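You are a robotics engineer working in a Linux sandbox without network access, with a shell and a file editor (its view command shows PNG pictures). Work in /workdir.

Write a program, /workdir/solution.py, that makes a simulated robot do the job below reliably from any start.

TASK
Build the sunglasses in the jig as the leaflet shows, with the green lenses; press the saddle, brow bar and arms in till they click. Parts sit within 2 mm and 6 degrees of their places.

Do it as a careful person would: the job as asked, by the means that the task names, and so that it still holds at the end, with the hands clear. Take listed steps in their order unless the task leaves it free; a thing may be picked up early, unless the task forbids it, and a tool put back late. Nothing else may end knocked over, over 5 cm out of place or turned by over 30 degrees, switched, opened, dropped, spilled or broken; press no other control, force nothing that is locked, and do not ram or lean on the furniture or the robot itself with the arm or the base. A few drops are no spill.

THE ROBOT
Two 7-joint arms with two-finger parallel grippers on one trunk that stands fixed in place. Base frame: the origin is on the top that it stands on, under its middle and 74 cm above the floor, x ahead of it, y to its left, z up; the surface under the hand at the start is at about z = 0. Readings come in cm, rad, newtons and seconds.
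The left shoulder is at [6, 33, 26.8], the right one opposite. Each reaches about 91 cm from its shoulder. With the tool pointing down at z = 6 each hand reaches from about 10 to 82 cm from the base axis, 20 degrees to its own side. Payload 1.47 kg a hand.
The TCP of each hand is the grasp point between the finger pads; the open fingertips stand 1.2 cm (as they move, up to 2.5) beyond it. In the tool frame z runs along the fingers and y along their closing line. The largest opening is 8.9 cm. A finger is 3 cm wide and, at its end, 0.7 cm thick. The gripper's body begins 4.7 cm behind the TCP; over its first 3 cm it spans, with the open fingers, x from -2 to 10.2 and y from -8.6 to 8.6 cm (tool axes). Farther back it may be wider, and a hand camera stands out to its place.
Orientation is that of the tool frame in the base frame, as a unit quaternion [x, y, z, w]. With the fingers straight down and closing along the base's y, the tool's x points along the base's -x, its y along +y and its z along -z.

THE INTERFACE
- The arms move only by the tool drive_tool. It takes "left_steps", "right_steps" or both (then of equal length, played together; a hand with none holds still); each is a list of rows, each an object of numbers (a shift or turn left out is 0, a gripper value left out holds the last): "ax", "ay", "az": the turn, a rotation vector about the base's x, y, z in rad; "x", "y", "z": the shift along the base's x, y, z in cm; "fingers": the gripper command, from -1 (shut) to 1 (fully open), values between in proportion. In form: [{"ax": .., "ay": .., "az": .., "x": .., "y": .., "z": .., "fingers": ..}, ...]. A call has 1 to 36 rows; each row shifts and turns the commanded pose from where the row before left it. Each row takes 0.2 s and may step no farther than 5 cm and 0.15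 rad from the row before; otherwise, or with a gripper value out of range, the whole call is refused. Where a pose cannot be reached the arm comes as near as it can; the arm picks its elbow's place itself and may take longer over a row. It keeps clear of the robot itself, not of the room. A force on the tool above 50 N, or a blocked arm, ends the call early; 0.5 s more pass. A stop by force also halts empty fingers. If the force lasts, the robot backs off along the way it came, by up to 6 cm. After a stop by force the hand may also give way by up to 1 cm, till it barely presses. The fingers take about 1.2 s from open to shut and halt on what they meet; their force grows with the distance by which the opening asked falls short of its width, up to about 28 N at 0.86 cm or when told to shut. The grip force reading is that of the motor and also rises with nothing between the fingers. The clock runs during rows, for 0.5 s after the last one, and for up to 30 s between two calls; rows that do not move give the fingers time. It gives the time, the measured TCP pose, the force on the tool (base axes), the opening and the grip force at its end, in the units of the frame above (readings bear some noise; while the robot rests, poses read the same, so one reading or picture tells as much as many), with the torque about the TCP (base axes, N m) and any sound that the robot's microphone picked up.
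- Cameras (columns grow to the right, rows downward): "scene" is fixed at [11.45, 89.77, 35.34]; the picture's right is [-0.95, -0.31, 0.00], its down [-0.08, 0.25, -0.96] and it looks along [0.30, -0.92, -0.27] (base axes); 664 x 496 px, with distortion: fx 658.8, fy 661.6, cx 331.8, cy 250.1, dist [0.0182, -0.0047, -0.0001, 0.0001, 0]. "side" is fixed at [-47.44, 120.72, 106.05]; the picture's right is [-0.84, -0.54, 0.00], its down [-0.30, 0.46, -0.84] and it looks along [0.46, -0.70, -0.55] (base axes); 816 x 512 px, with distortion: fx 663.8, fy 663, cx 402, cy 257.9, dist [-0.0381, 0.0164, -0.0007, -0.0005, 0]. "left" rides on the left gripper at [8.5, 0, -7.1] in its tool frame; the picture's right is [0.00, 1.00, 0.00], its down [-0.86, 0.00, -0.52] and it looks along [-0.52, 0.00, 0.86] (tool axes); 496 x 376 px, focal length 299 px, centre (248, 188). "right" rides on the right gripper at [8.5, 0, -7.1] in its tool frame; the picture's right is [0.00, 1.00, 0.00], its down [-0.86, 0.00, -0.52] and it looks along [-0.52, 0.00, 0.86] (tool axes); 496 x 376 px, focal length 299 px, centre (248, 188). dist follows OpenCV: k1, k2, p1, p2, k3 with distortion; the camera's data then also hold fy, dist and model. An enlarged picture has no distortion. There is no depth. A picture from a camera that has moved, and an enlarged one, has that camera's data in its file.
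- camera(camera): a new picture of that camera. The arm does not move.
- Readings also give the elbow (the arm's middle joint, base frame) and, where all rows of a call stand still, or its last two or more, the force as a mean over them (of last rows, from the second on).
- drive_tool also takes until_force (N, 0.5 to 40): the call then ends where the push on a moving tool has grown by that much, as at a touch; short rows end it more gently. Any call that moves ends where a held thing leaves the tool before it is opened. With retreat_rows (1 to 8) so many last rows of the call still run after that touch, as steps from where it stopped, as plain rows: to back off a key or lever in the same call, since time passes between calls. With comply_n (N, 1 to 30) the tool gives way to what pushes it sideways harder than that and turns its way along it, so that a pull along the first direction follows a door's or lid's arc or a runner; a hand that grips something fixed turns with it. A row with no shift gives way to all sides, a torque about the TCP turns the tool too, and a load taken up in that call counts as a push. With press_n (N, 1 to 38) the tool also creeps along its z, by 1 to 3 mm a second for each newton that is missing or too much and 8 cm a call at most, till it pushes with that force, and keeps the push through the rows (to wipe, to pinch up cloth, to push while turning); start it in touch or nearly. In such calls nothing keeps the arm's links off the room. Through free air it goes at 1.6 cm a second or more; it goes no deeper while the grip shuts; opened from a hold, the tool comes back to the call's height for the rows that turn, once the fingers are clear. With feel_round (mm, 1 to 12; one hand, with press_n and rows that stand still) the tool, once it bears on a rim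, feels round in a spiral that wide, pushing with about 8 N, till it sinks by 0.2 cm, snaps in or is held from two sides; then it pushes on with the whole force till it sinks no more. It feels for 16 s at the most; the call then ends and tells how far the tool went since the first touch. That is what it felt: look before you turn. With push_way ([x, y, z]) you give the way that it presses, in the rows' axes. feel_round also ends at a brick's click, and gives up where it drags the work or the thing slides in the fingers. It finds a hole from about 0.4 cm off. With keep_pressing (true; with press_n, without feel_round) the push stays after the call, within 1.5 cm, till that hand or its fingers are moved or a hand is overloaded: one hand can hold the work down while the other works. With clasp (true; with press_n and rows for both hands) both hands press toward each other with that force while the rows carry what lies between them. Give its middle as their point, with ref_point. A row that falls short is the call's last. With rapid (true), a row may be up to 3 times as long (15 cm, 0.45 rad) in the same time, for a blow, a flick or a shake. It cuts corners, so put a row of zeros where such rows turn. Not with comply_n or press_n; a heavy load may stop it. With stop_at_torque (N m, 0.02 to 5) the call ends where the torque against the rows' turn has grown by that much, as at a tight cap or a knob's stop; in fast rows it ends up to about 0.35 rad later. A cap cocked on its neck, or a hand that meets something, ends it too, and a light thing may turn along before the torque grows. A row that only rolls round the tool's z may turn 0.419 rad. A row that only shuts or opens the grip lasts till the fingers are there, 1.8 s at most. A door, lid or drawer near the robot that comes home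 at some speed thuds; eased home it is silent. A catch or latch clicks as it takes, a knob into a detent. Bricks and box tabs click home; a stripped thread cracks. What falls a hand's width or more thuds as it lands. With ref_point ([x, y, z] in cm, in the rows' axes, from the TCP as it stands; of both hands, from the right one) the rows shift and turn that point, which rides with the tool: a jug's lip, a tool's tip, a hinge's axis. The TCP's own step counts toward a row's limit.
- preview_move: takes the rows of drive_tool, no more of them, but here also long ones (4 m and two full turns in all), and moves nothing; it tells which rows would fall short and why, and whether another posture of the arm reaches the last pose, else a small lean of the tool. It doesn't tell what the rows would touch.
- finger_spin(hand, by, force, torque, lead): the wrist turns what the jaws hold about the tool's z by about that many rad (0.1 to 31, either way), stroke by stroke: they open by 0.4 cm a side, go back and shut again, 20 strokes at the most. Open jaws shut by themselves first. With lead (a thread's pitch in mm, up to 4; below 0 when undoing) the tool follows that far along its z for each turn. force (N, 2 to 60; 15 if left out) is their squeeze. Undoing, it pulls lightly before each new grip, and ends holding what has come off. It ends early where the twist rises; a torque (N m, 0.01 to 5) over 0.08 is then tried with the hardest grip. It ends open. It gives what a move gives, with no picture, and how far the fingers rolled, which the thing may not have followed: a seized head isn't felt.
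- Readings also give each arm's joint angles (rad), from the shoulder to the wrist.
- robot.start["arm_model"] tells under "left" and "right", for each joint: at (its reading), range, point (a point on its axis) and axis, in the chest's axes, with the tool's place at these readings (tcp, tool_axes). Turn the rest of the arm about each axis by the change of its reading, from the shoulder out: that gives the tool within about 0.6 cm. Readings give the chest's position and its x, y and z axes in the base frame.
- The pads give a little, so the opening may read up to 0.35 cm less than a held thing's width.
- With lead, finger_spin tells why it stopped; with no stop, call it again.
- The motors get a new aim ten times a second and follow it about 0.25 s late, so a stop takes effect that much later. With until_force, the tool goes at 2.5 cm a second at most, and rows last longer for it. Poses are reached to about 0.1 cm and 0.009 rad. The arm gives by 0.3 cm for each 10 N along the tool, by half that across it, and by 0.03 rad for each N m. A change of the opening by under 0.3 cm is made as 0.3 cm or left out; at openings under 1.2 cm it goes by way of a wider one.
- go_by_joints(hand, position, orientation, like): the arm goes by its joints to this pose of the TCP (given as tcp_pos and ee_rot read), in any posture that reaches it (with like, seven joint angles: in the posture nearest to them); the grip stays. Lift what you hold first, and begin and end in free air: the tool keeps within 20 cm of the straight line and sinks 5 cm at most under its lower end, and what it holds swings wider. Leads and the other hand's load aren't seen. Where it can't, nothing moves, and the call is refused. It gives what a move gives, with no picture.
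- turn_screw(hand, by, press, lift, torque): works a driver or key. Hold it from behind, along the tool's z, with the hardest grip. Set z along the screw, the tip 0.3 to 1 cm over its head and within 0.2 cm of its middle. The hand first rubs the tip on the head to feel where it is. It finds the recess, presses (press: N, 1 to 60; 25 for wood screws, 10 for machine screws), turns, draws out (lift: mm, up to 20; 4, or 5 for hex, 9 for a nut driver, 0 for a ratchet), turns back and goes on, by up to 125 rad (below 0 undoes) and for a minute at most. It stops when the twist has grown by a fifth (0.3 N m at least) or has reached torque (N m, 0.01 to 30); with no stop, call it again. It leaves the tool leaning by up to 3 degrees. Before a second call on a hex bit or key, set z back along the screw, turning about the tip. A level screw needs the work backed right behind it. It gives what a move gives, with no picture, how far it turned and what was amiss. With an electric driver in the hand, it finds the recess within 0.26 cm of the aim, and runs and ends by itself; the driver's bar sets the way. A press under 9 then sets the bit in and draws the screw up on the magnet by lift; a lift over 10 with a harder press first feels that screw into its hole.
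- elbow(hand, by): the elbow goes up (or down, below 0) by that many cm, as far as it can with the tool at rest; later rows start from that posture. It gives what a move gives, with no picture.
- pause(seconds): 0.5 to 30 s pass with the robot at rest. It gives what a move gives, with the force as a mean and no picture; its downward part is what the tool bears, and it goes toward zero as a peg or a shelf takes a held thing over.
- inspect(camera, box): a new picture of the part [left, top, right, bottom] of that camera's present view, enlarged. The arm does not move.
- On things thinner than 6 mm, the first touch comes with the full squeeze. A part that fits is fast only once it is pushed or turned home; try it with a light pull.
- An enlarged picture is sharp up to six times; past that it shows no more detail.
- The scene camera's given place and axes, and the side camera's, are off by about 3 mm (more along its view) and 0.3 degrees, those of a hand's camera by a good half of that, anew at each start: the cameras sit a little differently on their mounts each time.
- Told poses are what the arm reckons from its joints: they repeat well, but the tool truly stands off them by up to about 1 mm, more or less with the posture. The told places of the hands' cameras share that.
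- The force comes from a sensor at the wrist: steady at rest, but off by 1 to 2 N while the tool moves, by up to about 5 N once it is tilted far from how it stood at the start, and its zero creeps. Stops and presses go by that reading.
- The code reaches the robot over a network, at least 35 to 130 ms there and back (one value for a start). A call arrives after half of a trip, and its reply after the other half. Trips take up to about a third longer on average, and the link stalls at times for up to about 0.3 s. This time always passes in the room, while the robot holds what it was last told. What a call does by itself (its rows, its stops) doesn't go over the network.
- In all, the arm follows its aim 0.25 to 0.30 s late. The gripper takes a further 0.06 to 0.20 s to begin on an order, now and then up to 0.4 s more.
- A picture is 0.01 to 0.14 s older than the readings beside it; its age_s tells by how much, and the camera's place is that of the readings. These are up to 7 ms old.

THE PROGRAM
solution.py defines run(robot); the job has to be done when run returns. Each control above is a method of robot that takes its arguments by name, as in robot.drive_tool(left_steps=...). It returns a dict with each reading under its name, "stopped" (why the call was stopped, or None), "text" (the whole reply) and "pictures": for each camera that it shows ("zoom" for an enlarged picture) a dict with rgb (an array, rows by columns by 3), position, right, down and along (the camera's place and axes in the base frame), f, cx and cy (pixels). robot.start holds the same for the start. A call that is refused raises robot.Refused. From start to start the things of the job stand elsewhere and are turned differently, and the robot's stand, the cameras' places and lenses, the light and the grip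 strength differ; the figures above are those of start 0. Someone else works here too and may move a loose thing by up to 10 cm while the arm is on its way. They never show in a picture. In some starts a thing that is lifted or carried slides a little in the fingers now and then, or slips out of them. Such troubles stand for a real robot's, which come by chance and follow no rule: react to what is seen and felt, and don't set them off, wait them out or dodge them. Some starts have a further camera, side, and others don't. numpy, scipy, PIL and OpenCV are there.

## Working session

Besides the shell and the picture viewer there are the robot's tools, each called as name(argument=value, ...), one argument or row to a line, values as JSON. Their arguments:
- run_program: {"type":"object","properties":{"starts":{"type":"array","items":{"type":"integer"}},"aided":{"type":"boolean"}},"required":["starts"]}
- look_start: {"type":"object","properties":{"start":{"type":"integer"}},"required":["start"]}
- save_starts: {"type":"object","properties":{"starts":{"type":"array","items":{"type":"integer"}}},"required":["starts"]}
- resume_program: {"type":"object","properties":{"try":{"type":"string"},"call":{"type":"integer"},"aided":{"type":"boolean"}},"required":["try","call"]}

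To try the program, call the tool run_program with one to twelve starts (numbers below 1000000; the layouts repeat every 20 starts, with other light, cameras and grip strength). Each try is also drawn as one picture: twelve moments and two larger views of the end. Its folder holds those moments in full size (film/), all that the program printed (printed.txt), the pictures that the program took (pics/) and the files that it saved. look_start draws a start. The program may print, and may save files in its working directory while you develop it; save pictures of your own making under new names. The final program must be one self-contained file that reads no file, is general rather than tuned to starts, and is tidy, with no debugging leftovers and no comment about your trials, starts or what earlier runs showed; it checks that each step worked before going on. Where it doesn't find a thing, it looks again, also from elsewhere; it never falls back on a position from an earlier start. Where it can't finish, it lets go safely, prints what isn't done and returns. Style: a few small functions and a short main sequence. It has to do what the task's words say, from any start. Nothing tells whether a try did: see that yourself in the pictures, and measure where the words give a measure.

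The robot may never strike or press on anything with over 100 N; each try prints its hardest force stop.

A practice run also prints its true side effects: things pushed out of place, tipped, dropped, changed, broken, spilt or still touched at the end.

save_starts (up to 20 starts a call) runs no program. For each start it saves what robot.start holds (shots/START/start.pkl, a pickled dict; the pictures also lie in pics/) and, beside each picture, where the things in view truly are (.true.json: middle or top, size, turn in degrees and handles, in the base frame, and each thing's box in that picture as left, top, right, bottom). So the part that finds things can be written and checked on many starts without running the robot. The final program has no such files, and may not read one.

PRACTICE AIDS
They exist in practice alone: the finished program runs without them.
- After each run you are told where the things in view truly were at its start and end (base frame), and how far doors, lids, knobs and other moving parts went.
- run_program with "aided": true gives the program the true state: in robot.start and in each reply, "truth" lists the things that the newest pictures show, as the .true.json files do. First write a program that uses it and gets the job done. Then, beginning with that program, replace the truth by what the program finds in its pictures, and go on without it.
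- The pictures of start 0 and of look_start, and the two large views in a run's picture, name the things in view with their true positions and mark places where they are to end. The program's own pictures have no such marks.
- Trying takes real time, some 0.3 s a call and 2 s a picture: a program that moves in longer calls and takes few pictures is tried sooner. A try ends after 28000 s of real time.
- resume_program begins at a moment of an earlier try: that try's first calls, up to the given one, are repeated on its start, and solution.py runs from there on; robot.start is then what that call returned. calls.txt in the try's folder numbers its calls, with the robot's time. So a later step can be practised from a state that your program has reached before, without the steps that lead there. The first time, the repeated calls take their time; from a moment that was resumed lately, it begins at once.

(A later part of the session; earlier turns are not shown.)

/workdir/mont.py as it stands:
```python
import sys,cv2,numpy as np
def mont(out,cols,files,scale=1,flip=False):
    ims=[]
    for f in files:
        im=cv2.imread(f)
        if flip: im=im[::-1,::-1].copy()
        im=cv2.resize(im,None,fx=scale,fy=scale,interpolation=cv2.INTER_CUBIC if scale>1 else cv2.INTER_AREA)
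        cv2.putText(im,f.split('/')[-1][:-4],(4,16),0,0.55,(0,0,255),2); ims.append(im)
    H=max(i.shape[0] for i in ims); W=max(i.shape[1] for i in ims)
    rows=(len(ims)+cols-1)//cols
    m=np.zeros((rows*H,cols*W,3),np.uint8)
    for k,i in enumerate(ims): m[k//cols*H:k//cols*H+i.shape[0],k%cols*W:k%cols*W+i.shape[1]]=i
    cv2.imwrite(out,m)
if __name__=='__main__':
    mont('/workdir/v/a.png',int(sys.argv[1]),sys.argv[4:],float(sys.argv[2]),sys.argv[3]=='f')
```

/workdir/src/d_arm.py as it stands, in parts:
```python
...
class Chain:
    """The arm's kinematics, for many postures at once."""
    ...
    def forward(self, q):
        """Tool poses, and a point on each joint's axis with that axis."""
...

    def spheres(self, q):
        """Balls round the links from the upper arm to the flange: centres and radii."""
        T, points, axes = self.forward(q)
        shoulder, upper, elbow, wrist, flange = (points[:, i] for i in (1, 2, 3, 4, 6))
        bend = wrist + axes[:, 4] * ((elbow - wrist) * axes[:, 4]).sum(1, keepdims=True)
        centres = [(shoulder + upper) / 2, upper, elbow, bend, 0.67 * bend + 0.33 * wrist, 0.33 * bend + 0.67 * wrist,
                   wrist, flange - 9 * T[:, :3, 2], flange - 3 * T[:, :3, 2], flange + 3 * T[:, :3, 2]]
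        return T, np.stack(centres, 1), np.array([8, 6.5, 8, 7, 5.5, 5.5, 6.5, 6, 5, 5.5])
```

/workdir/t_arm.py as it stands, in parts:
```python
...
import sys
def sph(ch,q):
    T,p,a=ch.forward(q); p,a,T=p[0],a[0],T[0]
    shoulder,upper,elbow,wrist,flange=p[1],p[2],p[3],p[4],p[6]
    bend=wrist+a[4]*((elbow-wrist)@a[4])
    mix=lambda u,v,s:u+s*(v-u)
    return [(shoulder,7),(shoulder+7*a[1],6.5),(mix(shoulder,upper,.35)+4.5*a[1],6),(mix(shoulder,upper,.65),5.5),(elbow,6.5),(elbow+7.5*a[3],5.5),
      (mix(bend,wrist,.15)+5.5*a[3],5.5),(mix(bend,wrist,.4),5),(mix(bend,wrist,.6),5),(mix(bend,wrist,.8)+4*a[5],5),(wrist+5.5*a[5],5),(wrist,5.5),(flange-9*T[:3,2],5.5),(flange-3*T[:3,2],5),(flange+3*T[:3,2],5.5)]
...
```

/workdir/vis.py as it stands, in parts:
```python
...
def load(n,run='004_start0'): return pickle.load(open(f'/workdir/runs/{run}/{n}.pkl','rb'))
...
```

View /workdir/v/a.png

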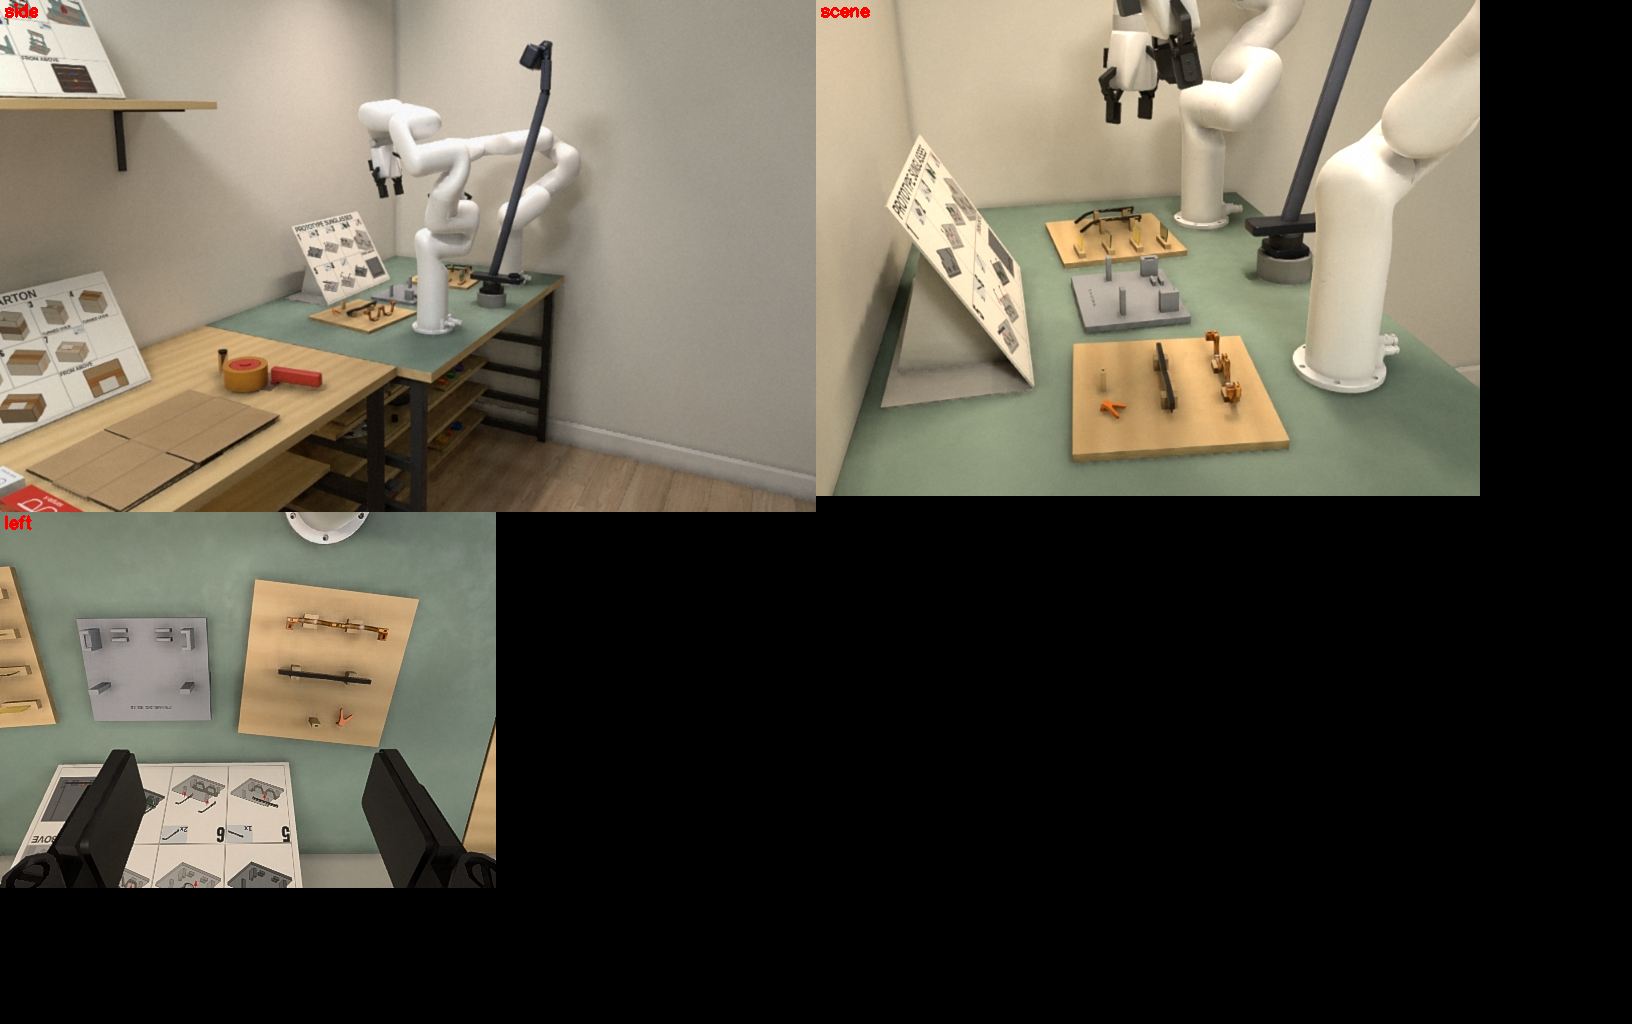

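View /workdir/v/b.png

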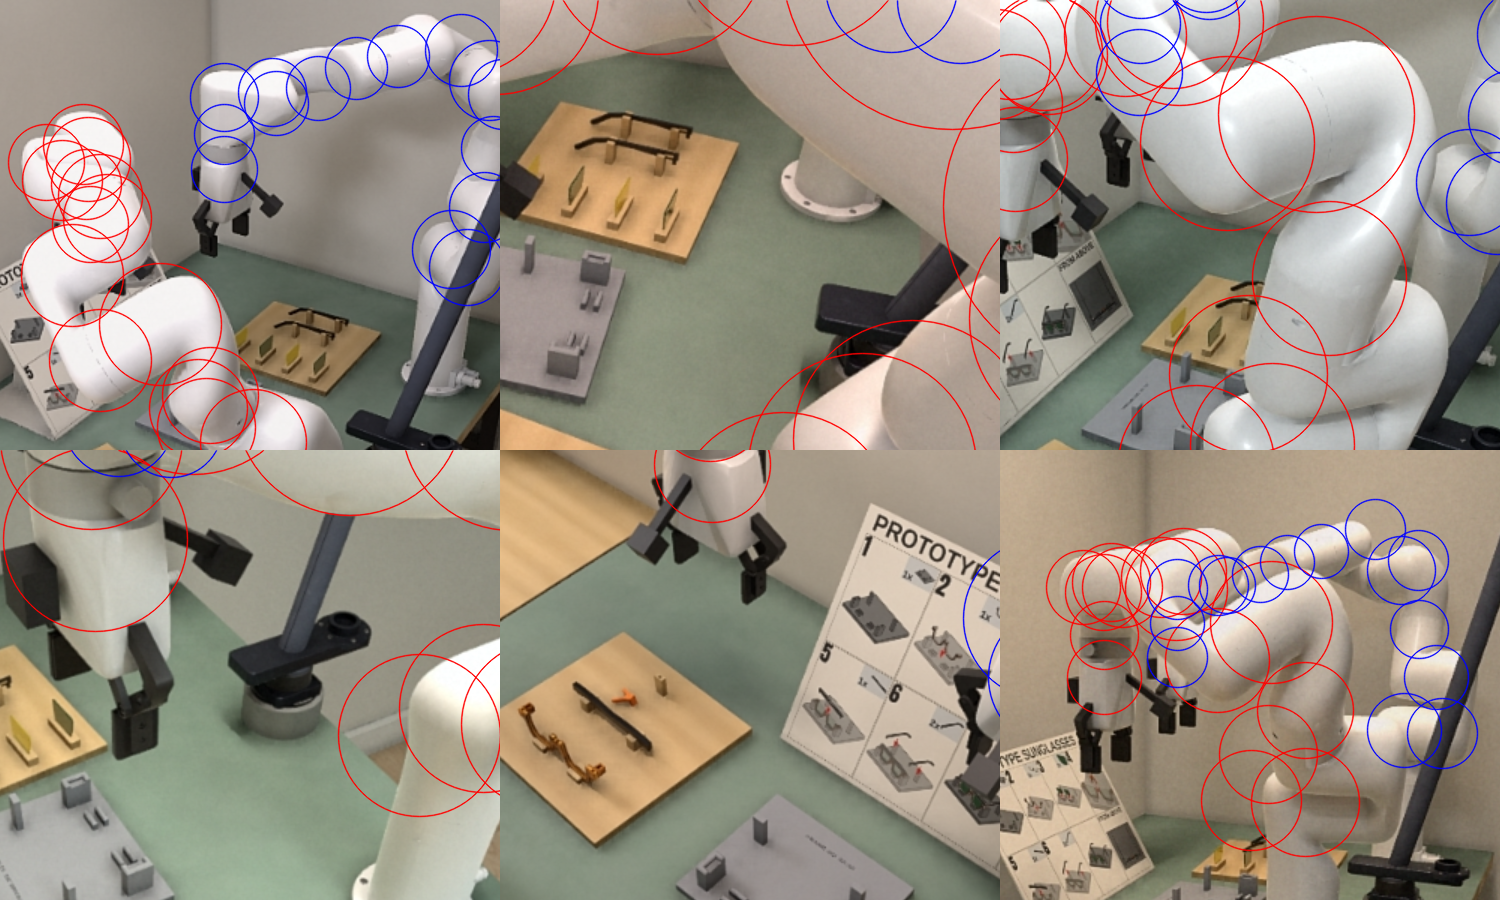

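```bash
cd /workdir; cat > t_arm2.py <<'E'
from vis import *
d=pickle.load(open('shots/0/start.pkl','rb'))
for side,q in (('right',[0.489,-0.899,0.12,2.611,0.087,1.368,-1.731]),('right',[0,0,0,1.57,0,1.57,0]),('left',[0,0,0,1.57,0,1.57,0]),('left',d['left_joint angles'])):
    ch=Chain(d['arm_model'][side],np.array(d['chest position'])); T,p,a=ch.forward(np.array(q))
    print(side,q); print(np.c_[p[0],a[0]]); print(T[0][:3,3])
E
python t_arm2.py
```

```text
right [0.489, -0.899, 0.12, 2.611, 0.087, 1.368, -1.731]
[[  6.    -33.     26.81    0.      0.      1.   ]
 [  6.    -33.     26.81   -0.47    0.883   0.   ]
 [-14.253 -43.774  45.048  -0.691  -0.368   0.622]
 [-11.677 -41.698  49.128  -0.532   0.841  -0.094]
 [ 17.777 -22.766  51.842   0.844   0.518  -0.144]
 [ 17.777 -22.766  51.842  -0.524   0.852  -0.008]
 [ 24.757 -18.559  42.614   0.054   0.024  -0.998]]
[ 25.564 -18.192  27.66 ]
right [0, 0, 0, 1.57, 0, 1.57, 0]
[[  6.    -33.     26.81    0.      0.      1.   ]
 [  6.    -33.     26.81   -0.      1.      0.   ]
 [  5.997 -32.996  56.117  -0.     -0.      1.   ]
 [ 11.25  -33.002  56.113  -0.      1.     -0.   ]
 [ 45.497 -32.999  63.887   1.      0.      0.001]
 [ 45.497 -32.999  63.887  -0.      1.      0.   ]
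 [ 53.107 -33.     54.208   0.002   0.     -1.   ]]
[ 53.135 -33.002  39.228]
left [0, 0, 0, 1.57, 0, 1.57, 0]
[[ 6.    33.    26.81   0.     0.    -1.   ]
 [ 6.    33.    26.81   0.     1.     0.   ]
 [ 5.998 32.999 56.112 -0.     0.    -1.   ]
 [11.257 32.998 56.114  0.     1.    -0.   ]
 [45.494 32.995 63.888 -1.    -0.    -0.001]
 [45.494 32.995 63.888 -0.     1.    -0.   ]
 [53.111 32.994 54.194 -0.002  0.     1.   ]]
[53.137 32.991 39.214]
left [1.457, -0.675, -0.831, 2.115, -0.48, 1.527, -2.367]
[[ 6.    33.    26.81   0.     0.    -1.   ]
 [ 6.    33.    26.81   0.994  0.114  0.   ]
 [ 3.921 51.194 49.685  0.071 -0.621 -0.781]
 [ 8.093 48.886 51.902  0.604  0.649 -0.462]
 [35.312 27.369 57.27  -0.716  0.697  0.044]
 [35.312 27.369 57.27   0.698  0.716 -0.   ]
 [40.755 22.063 47.564  0.     0.     1.   ]]
[40.748 22.062 32.584]
```

```bash
cd /workdir; python - <<'E'
s=open('src/d_arm.py').read()
i=s.index('    def spheres')
s=s[:i]+'''    def spheres(self, q):
        """Tool poses, and balls round the links from the upper arm to the flange: centres and radii."""
        T, points, axes = self.forward(q)
        shoulder, upper, elbow, wrist, flange = (points[:, i] for i in (1, 2, 3, 4, 6))
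        bend = wrist + axes[:, 4] * ((elbow - wrist) * axes[:, 4]).sum(1, keepdims=True)
        outward = -self.axes[0, 2] * axes
        balls = [(shoulder - 7 * outward[:, 1], 6.5), (0.65 * shoulder + 0.35 * upper - 5 * outward[:, 1], 6),
                 (0.35 * shoulder + 0.65 * upper, 5.5), (0.5 * upper + 0.5 * elbow, 7), (elbow + 7.5 * outward[:, 3], 5.5),
                 (0.85 * bend + 0.15 * wrist + 5 * outward[:, 3], 5.5), (0.6 * bend + 0.4 * wrist, 5), (0.4 * bend + 0.6 * wrist, 5),
                 (0.2 * bend + 0.8 * wrist + 4 * outward[:, 5], 5), (wrist + 5.5 * outward[:, 5], 5), (wrist, 5.5),
                 (flange - 9 * T[:, :3, 2], 5.8), (flange - 3 * T[:, :3, 2], 5), (flange + 3 * T[:, :3, 2], 5.5)]
        return T, np.stack([centre for centre, _ in balls], 1), np.array([radius for _, radius in balls])
'''
open('src/d_arm.py','w').write(s)
s=open('t_arm.py').read()
i=s.index('def sph'); j=s.index('ims=[]')
s=s[:i]+'def sph(ch,q):\n    T,c,r=ch.spheres(q); return zip(c[0],r)\n'+s[j:]
open('t_arm.py','w').write(s)
E
python t_arm.py 0 5 7 8 9 10 11 12 13 14 15 16
python - <<'E'
from vis import *
d=pickle.load(open('shots/0/start.pkl','rb'))
ch=Chain(d['arm_model']['right'],np.array(d['chest position'])); T,c,r=ch.spheres(np.array([0.489,-0.899,0.12,2.611,0.087,1.368,-1.731])); print(c[0][:,1]-r)
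E
```

```text
[[0.0, 0.0, 1.0], [-0.8959, 0.4442, 0.0], [-0.2206, -0.4448, 0.868], [-0.6463, 0.7332, 0.2115], [0.7371, 0.6716, -0.0756], [-0.6735, 0.7392, 0.0002], [0.0004, 0.0007, -1.0]] [1.11055, -0.51958, -0.44, 2.12581, -0.21345, 1.49435, -2.40175]
[-33.321 -38.357 -45.503 -49.736 -53.509 -47.541 -38.402 -34.857 -34.719 -32.451 -28.266 -24.577 -23.631 -23.986]
```

View /workdir/v/a.png

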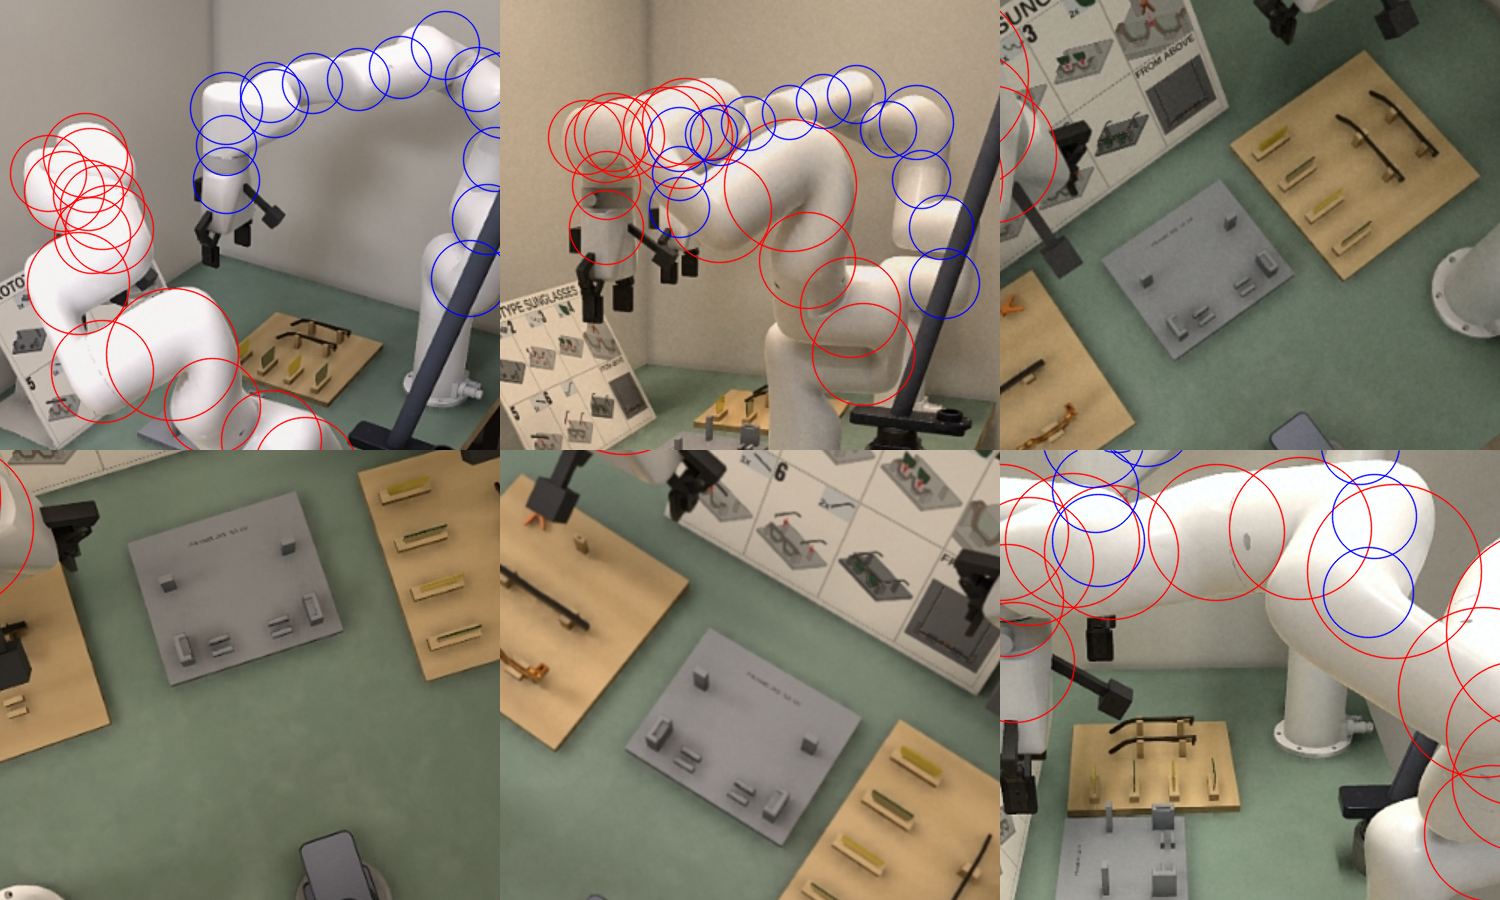

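```bash
cd /workdir; python mont.py 4 0.9 f runs/020_start{42,44,45,47,52,55,57,59}/survey_{left,right}.png
```

```text
(no output)
```

View /workdir/v/a.png

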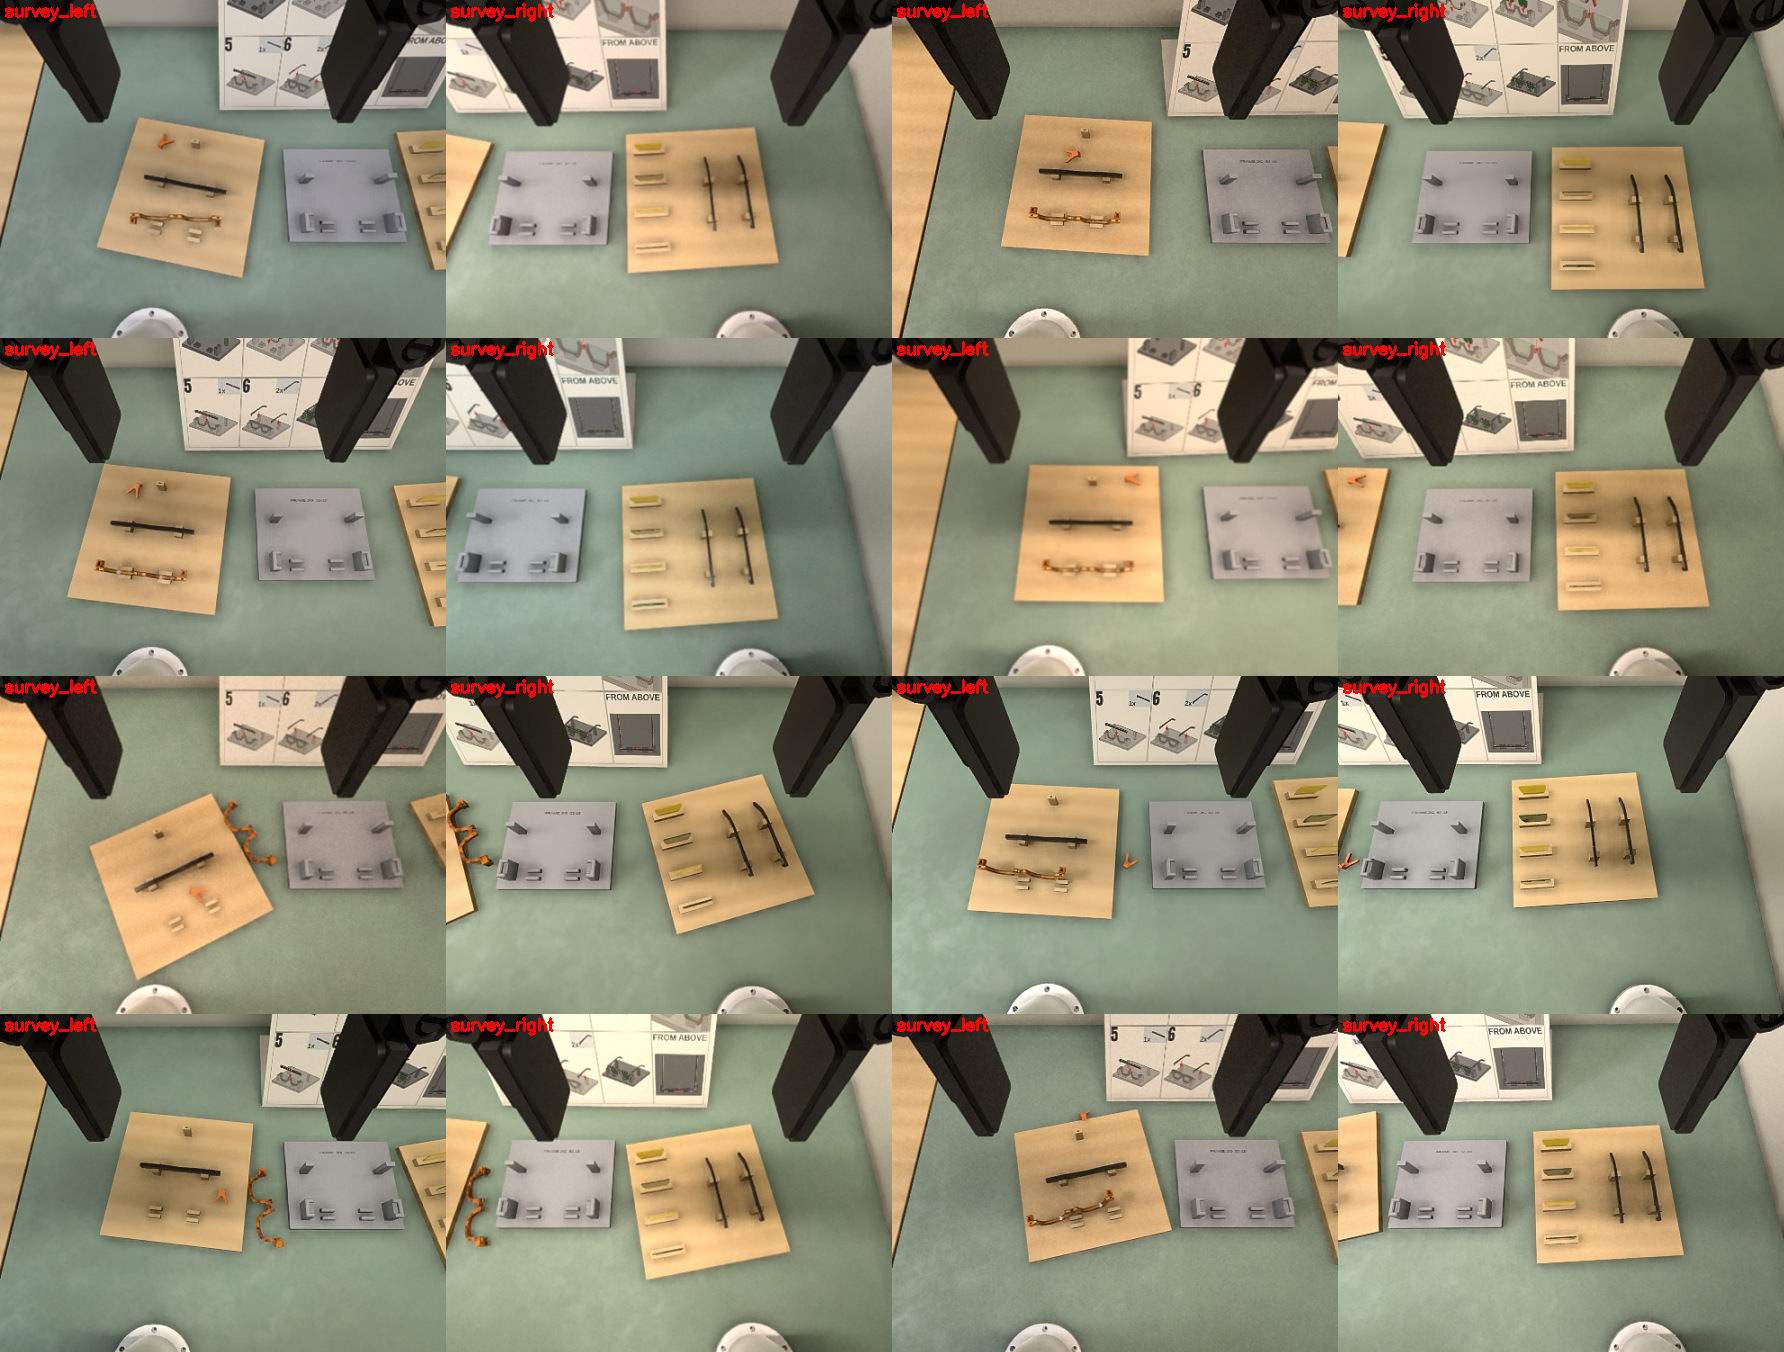

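```bash
cd /workdir; python mont.py 6 0.6 f $(for s in 42 44 45 47 48 50 51 52 55 56 57 59; do for n in saddle0 saddle1; do f=runs/020_start$s/$n.png; [ -f $f ] && echo $f; done; done); cp v/a.png v/b.png;  python mont.py 6 0.6 f $(for s in 42 44 45 47 48 50 51 52 55 56 57 59; do for n in front0 front1; do f=runs/020_start$s/$n.png; [ -f $f ] && echo $f; done; done); cat runs/020_*/printed.txt | grep '\['
```

```text
2 []
4 ['jig_left0']
5 ['jig_right0']
   >> head pan, tilt: [-0.141, 1.098]
   >> head pan, tilt: [-0.141, 1.098]
   >> head pan, tilt: [-0.141, 1.098]
   >> head pan, tilt: [-0.141, 1.098]
   >> head pan, tilt: [-0.141, 1.098]
   >> head pan, tilt: [-0.141, 1.098]
   >> head pan, tilt: [-0.141, 1.098]
   >> head pan, tilt: [-0.141, 1.098]
   >> head pan, tilt: [-0.141, 1.098]
   >> head pan, tilt: [-0.141, 1.098]
   >> head pan, tilt: [-0.141, 1.098]
   >> head pan, tilt: [-0.141, 1.098]
   >> head pan, tilt: [-0.141, 1.098]
   >> head pan, tilt: [-0.141, 1.098]
   >> head pan, tilt: [-0.141, 1.098]
   >> head pan, tilt: [-0.141, 1.098]
   >> head pan, tilt: [-0.141, 1.098]
   >> head pan, tilt: [-0.141, 1.098]
   >> head pan, tilt: [-0.141, 1.098]
7 ['jig_left0']
8 []
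10 []
11 []
12 []
15 []
16 []
17 []
19 []
```

View /workdir/v/b.png

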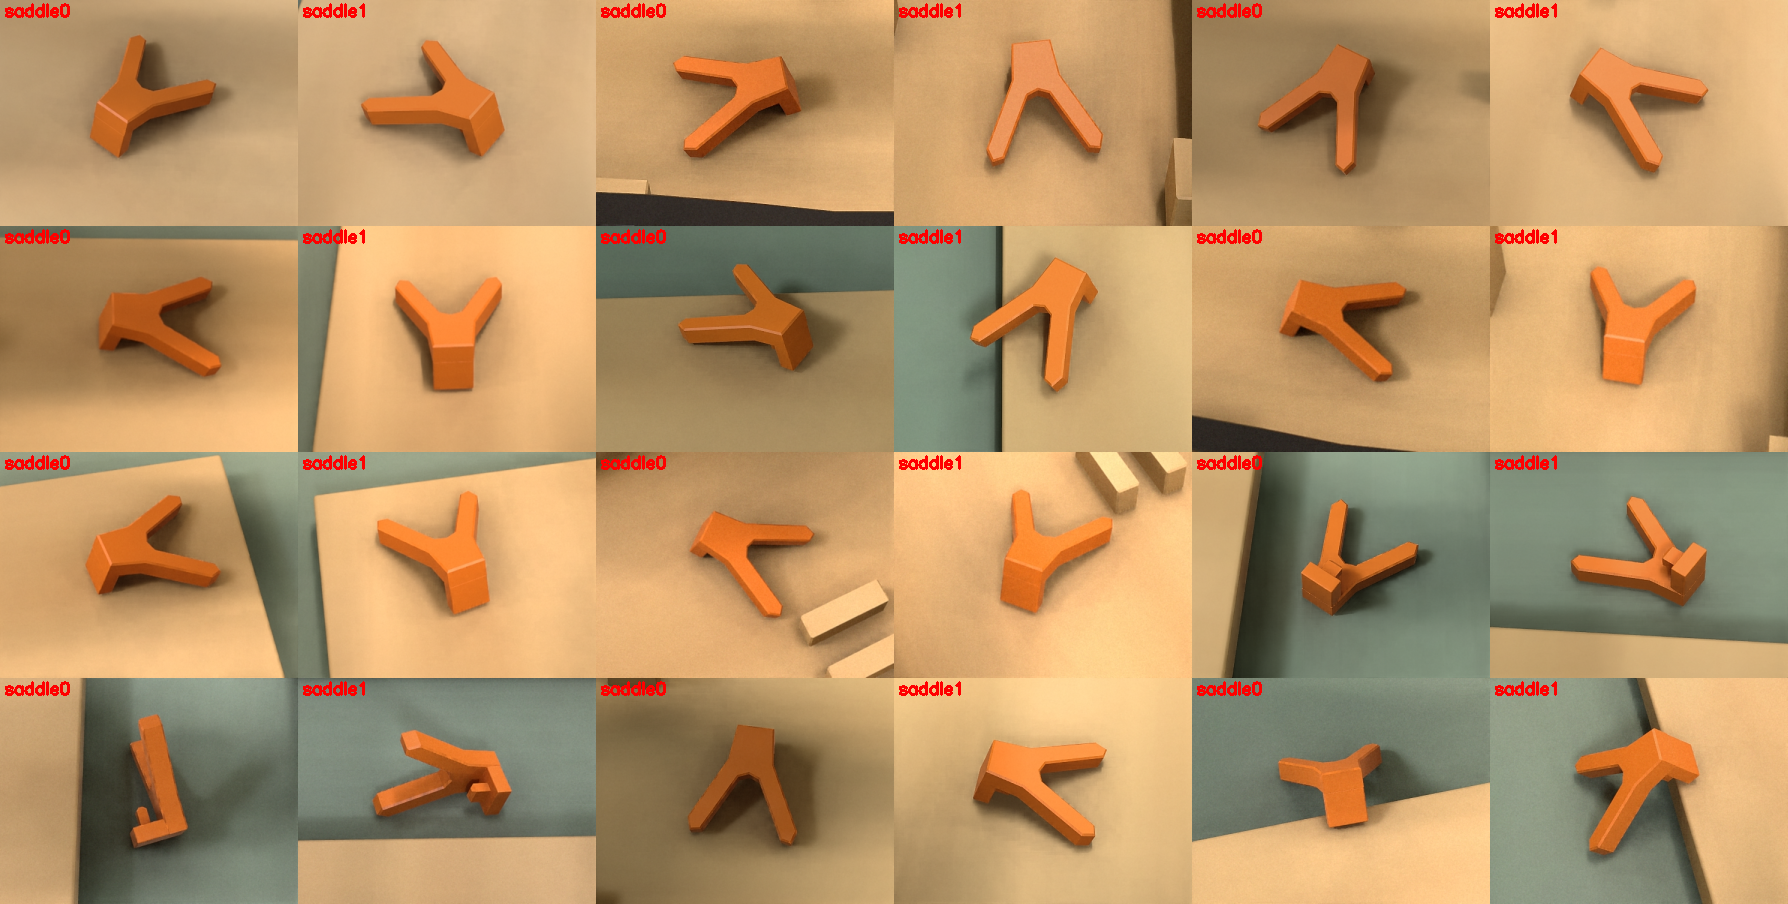

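View /workdir/v/a.png

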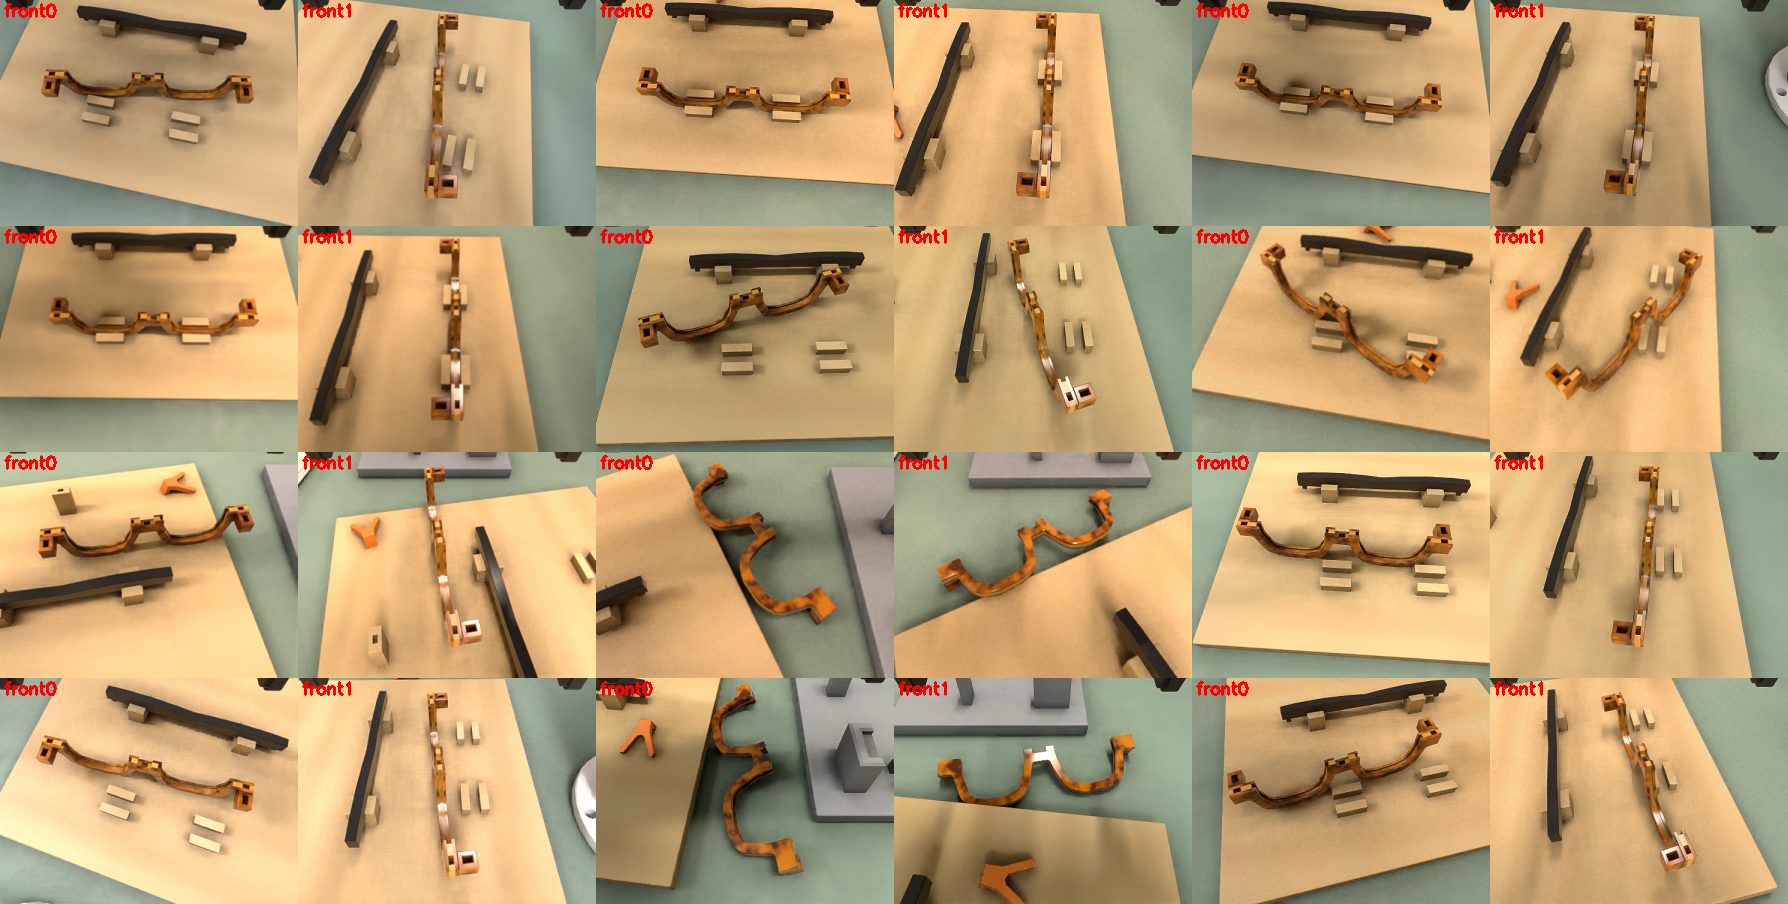

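```bash
cd /workdir; python mont.py 6 0.6 f $(for s in 42 44 45 47 48 50 51 52 55 56 57 59; do for n in board_right0 board_right1 lens0_0; do f=runs/020_start$s/$n.png; [ -f $f ] && echo $f; done; done)
```

```text
(no output)
```

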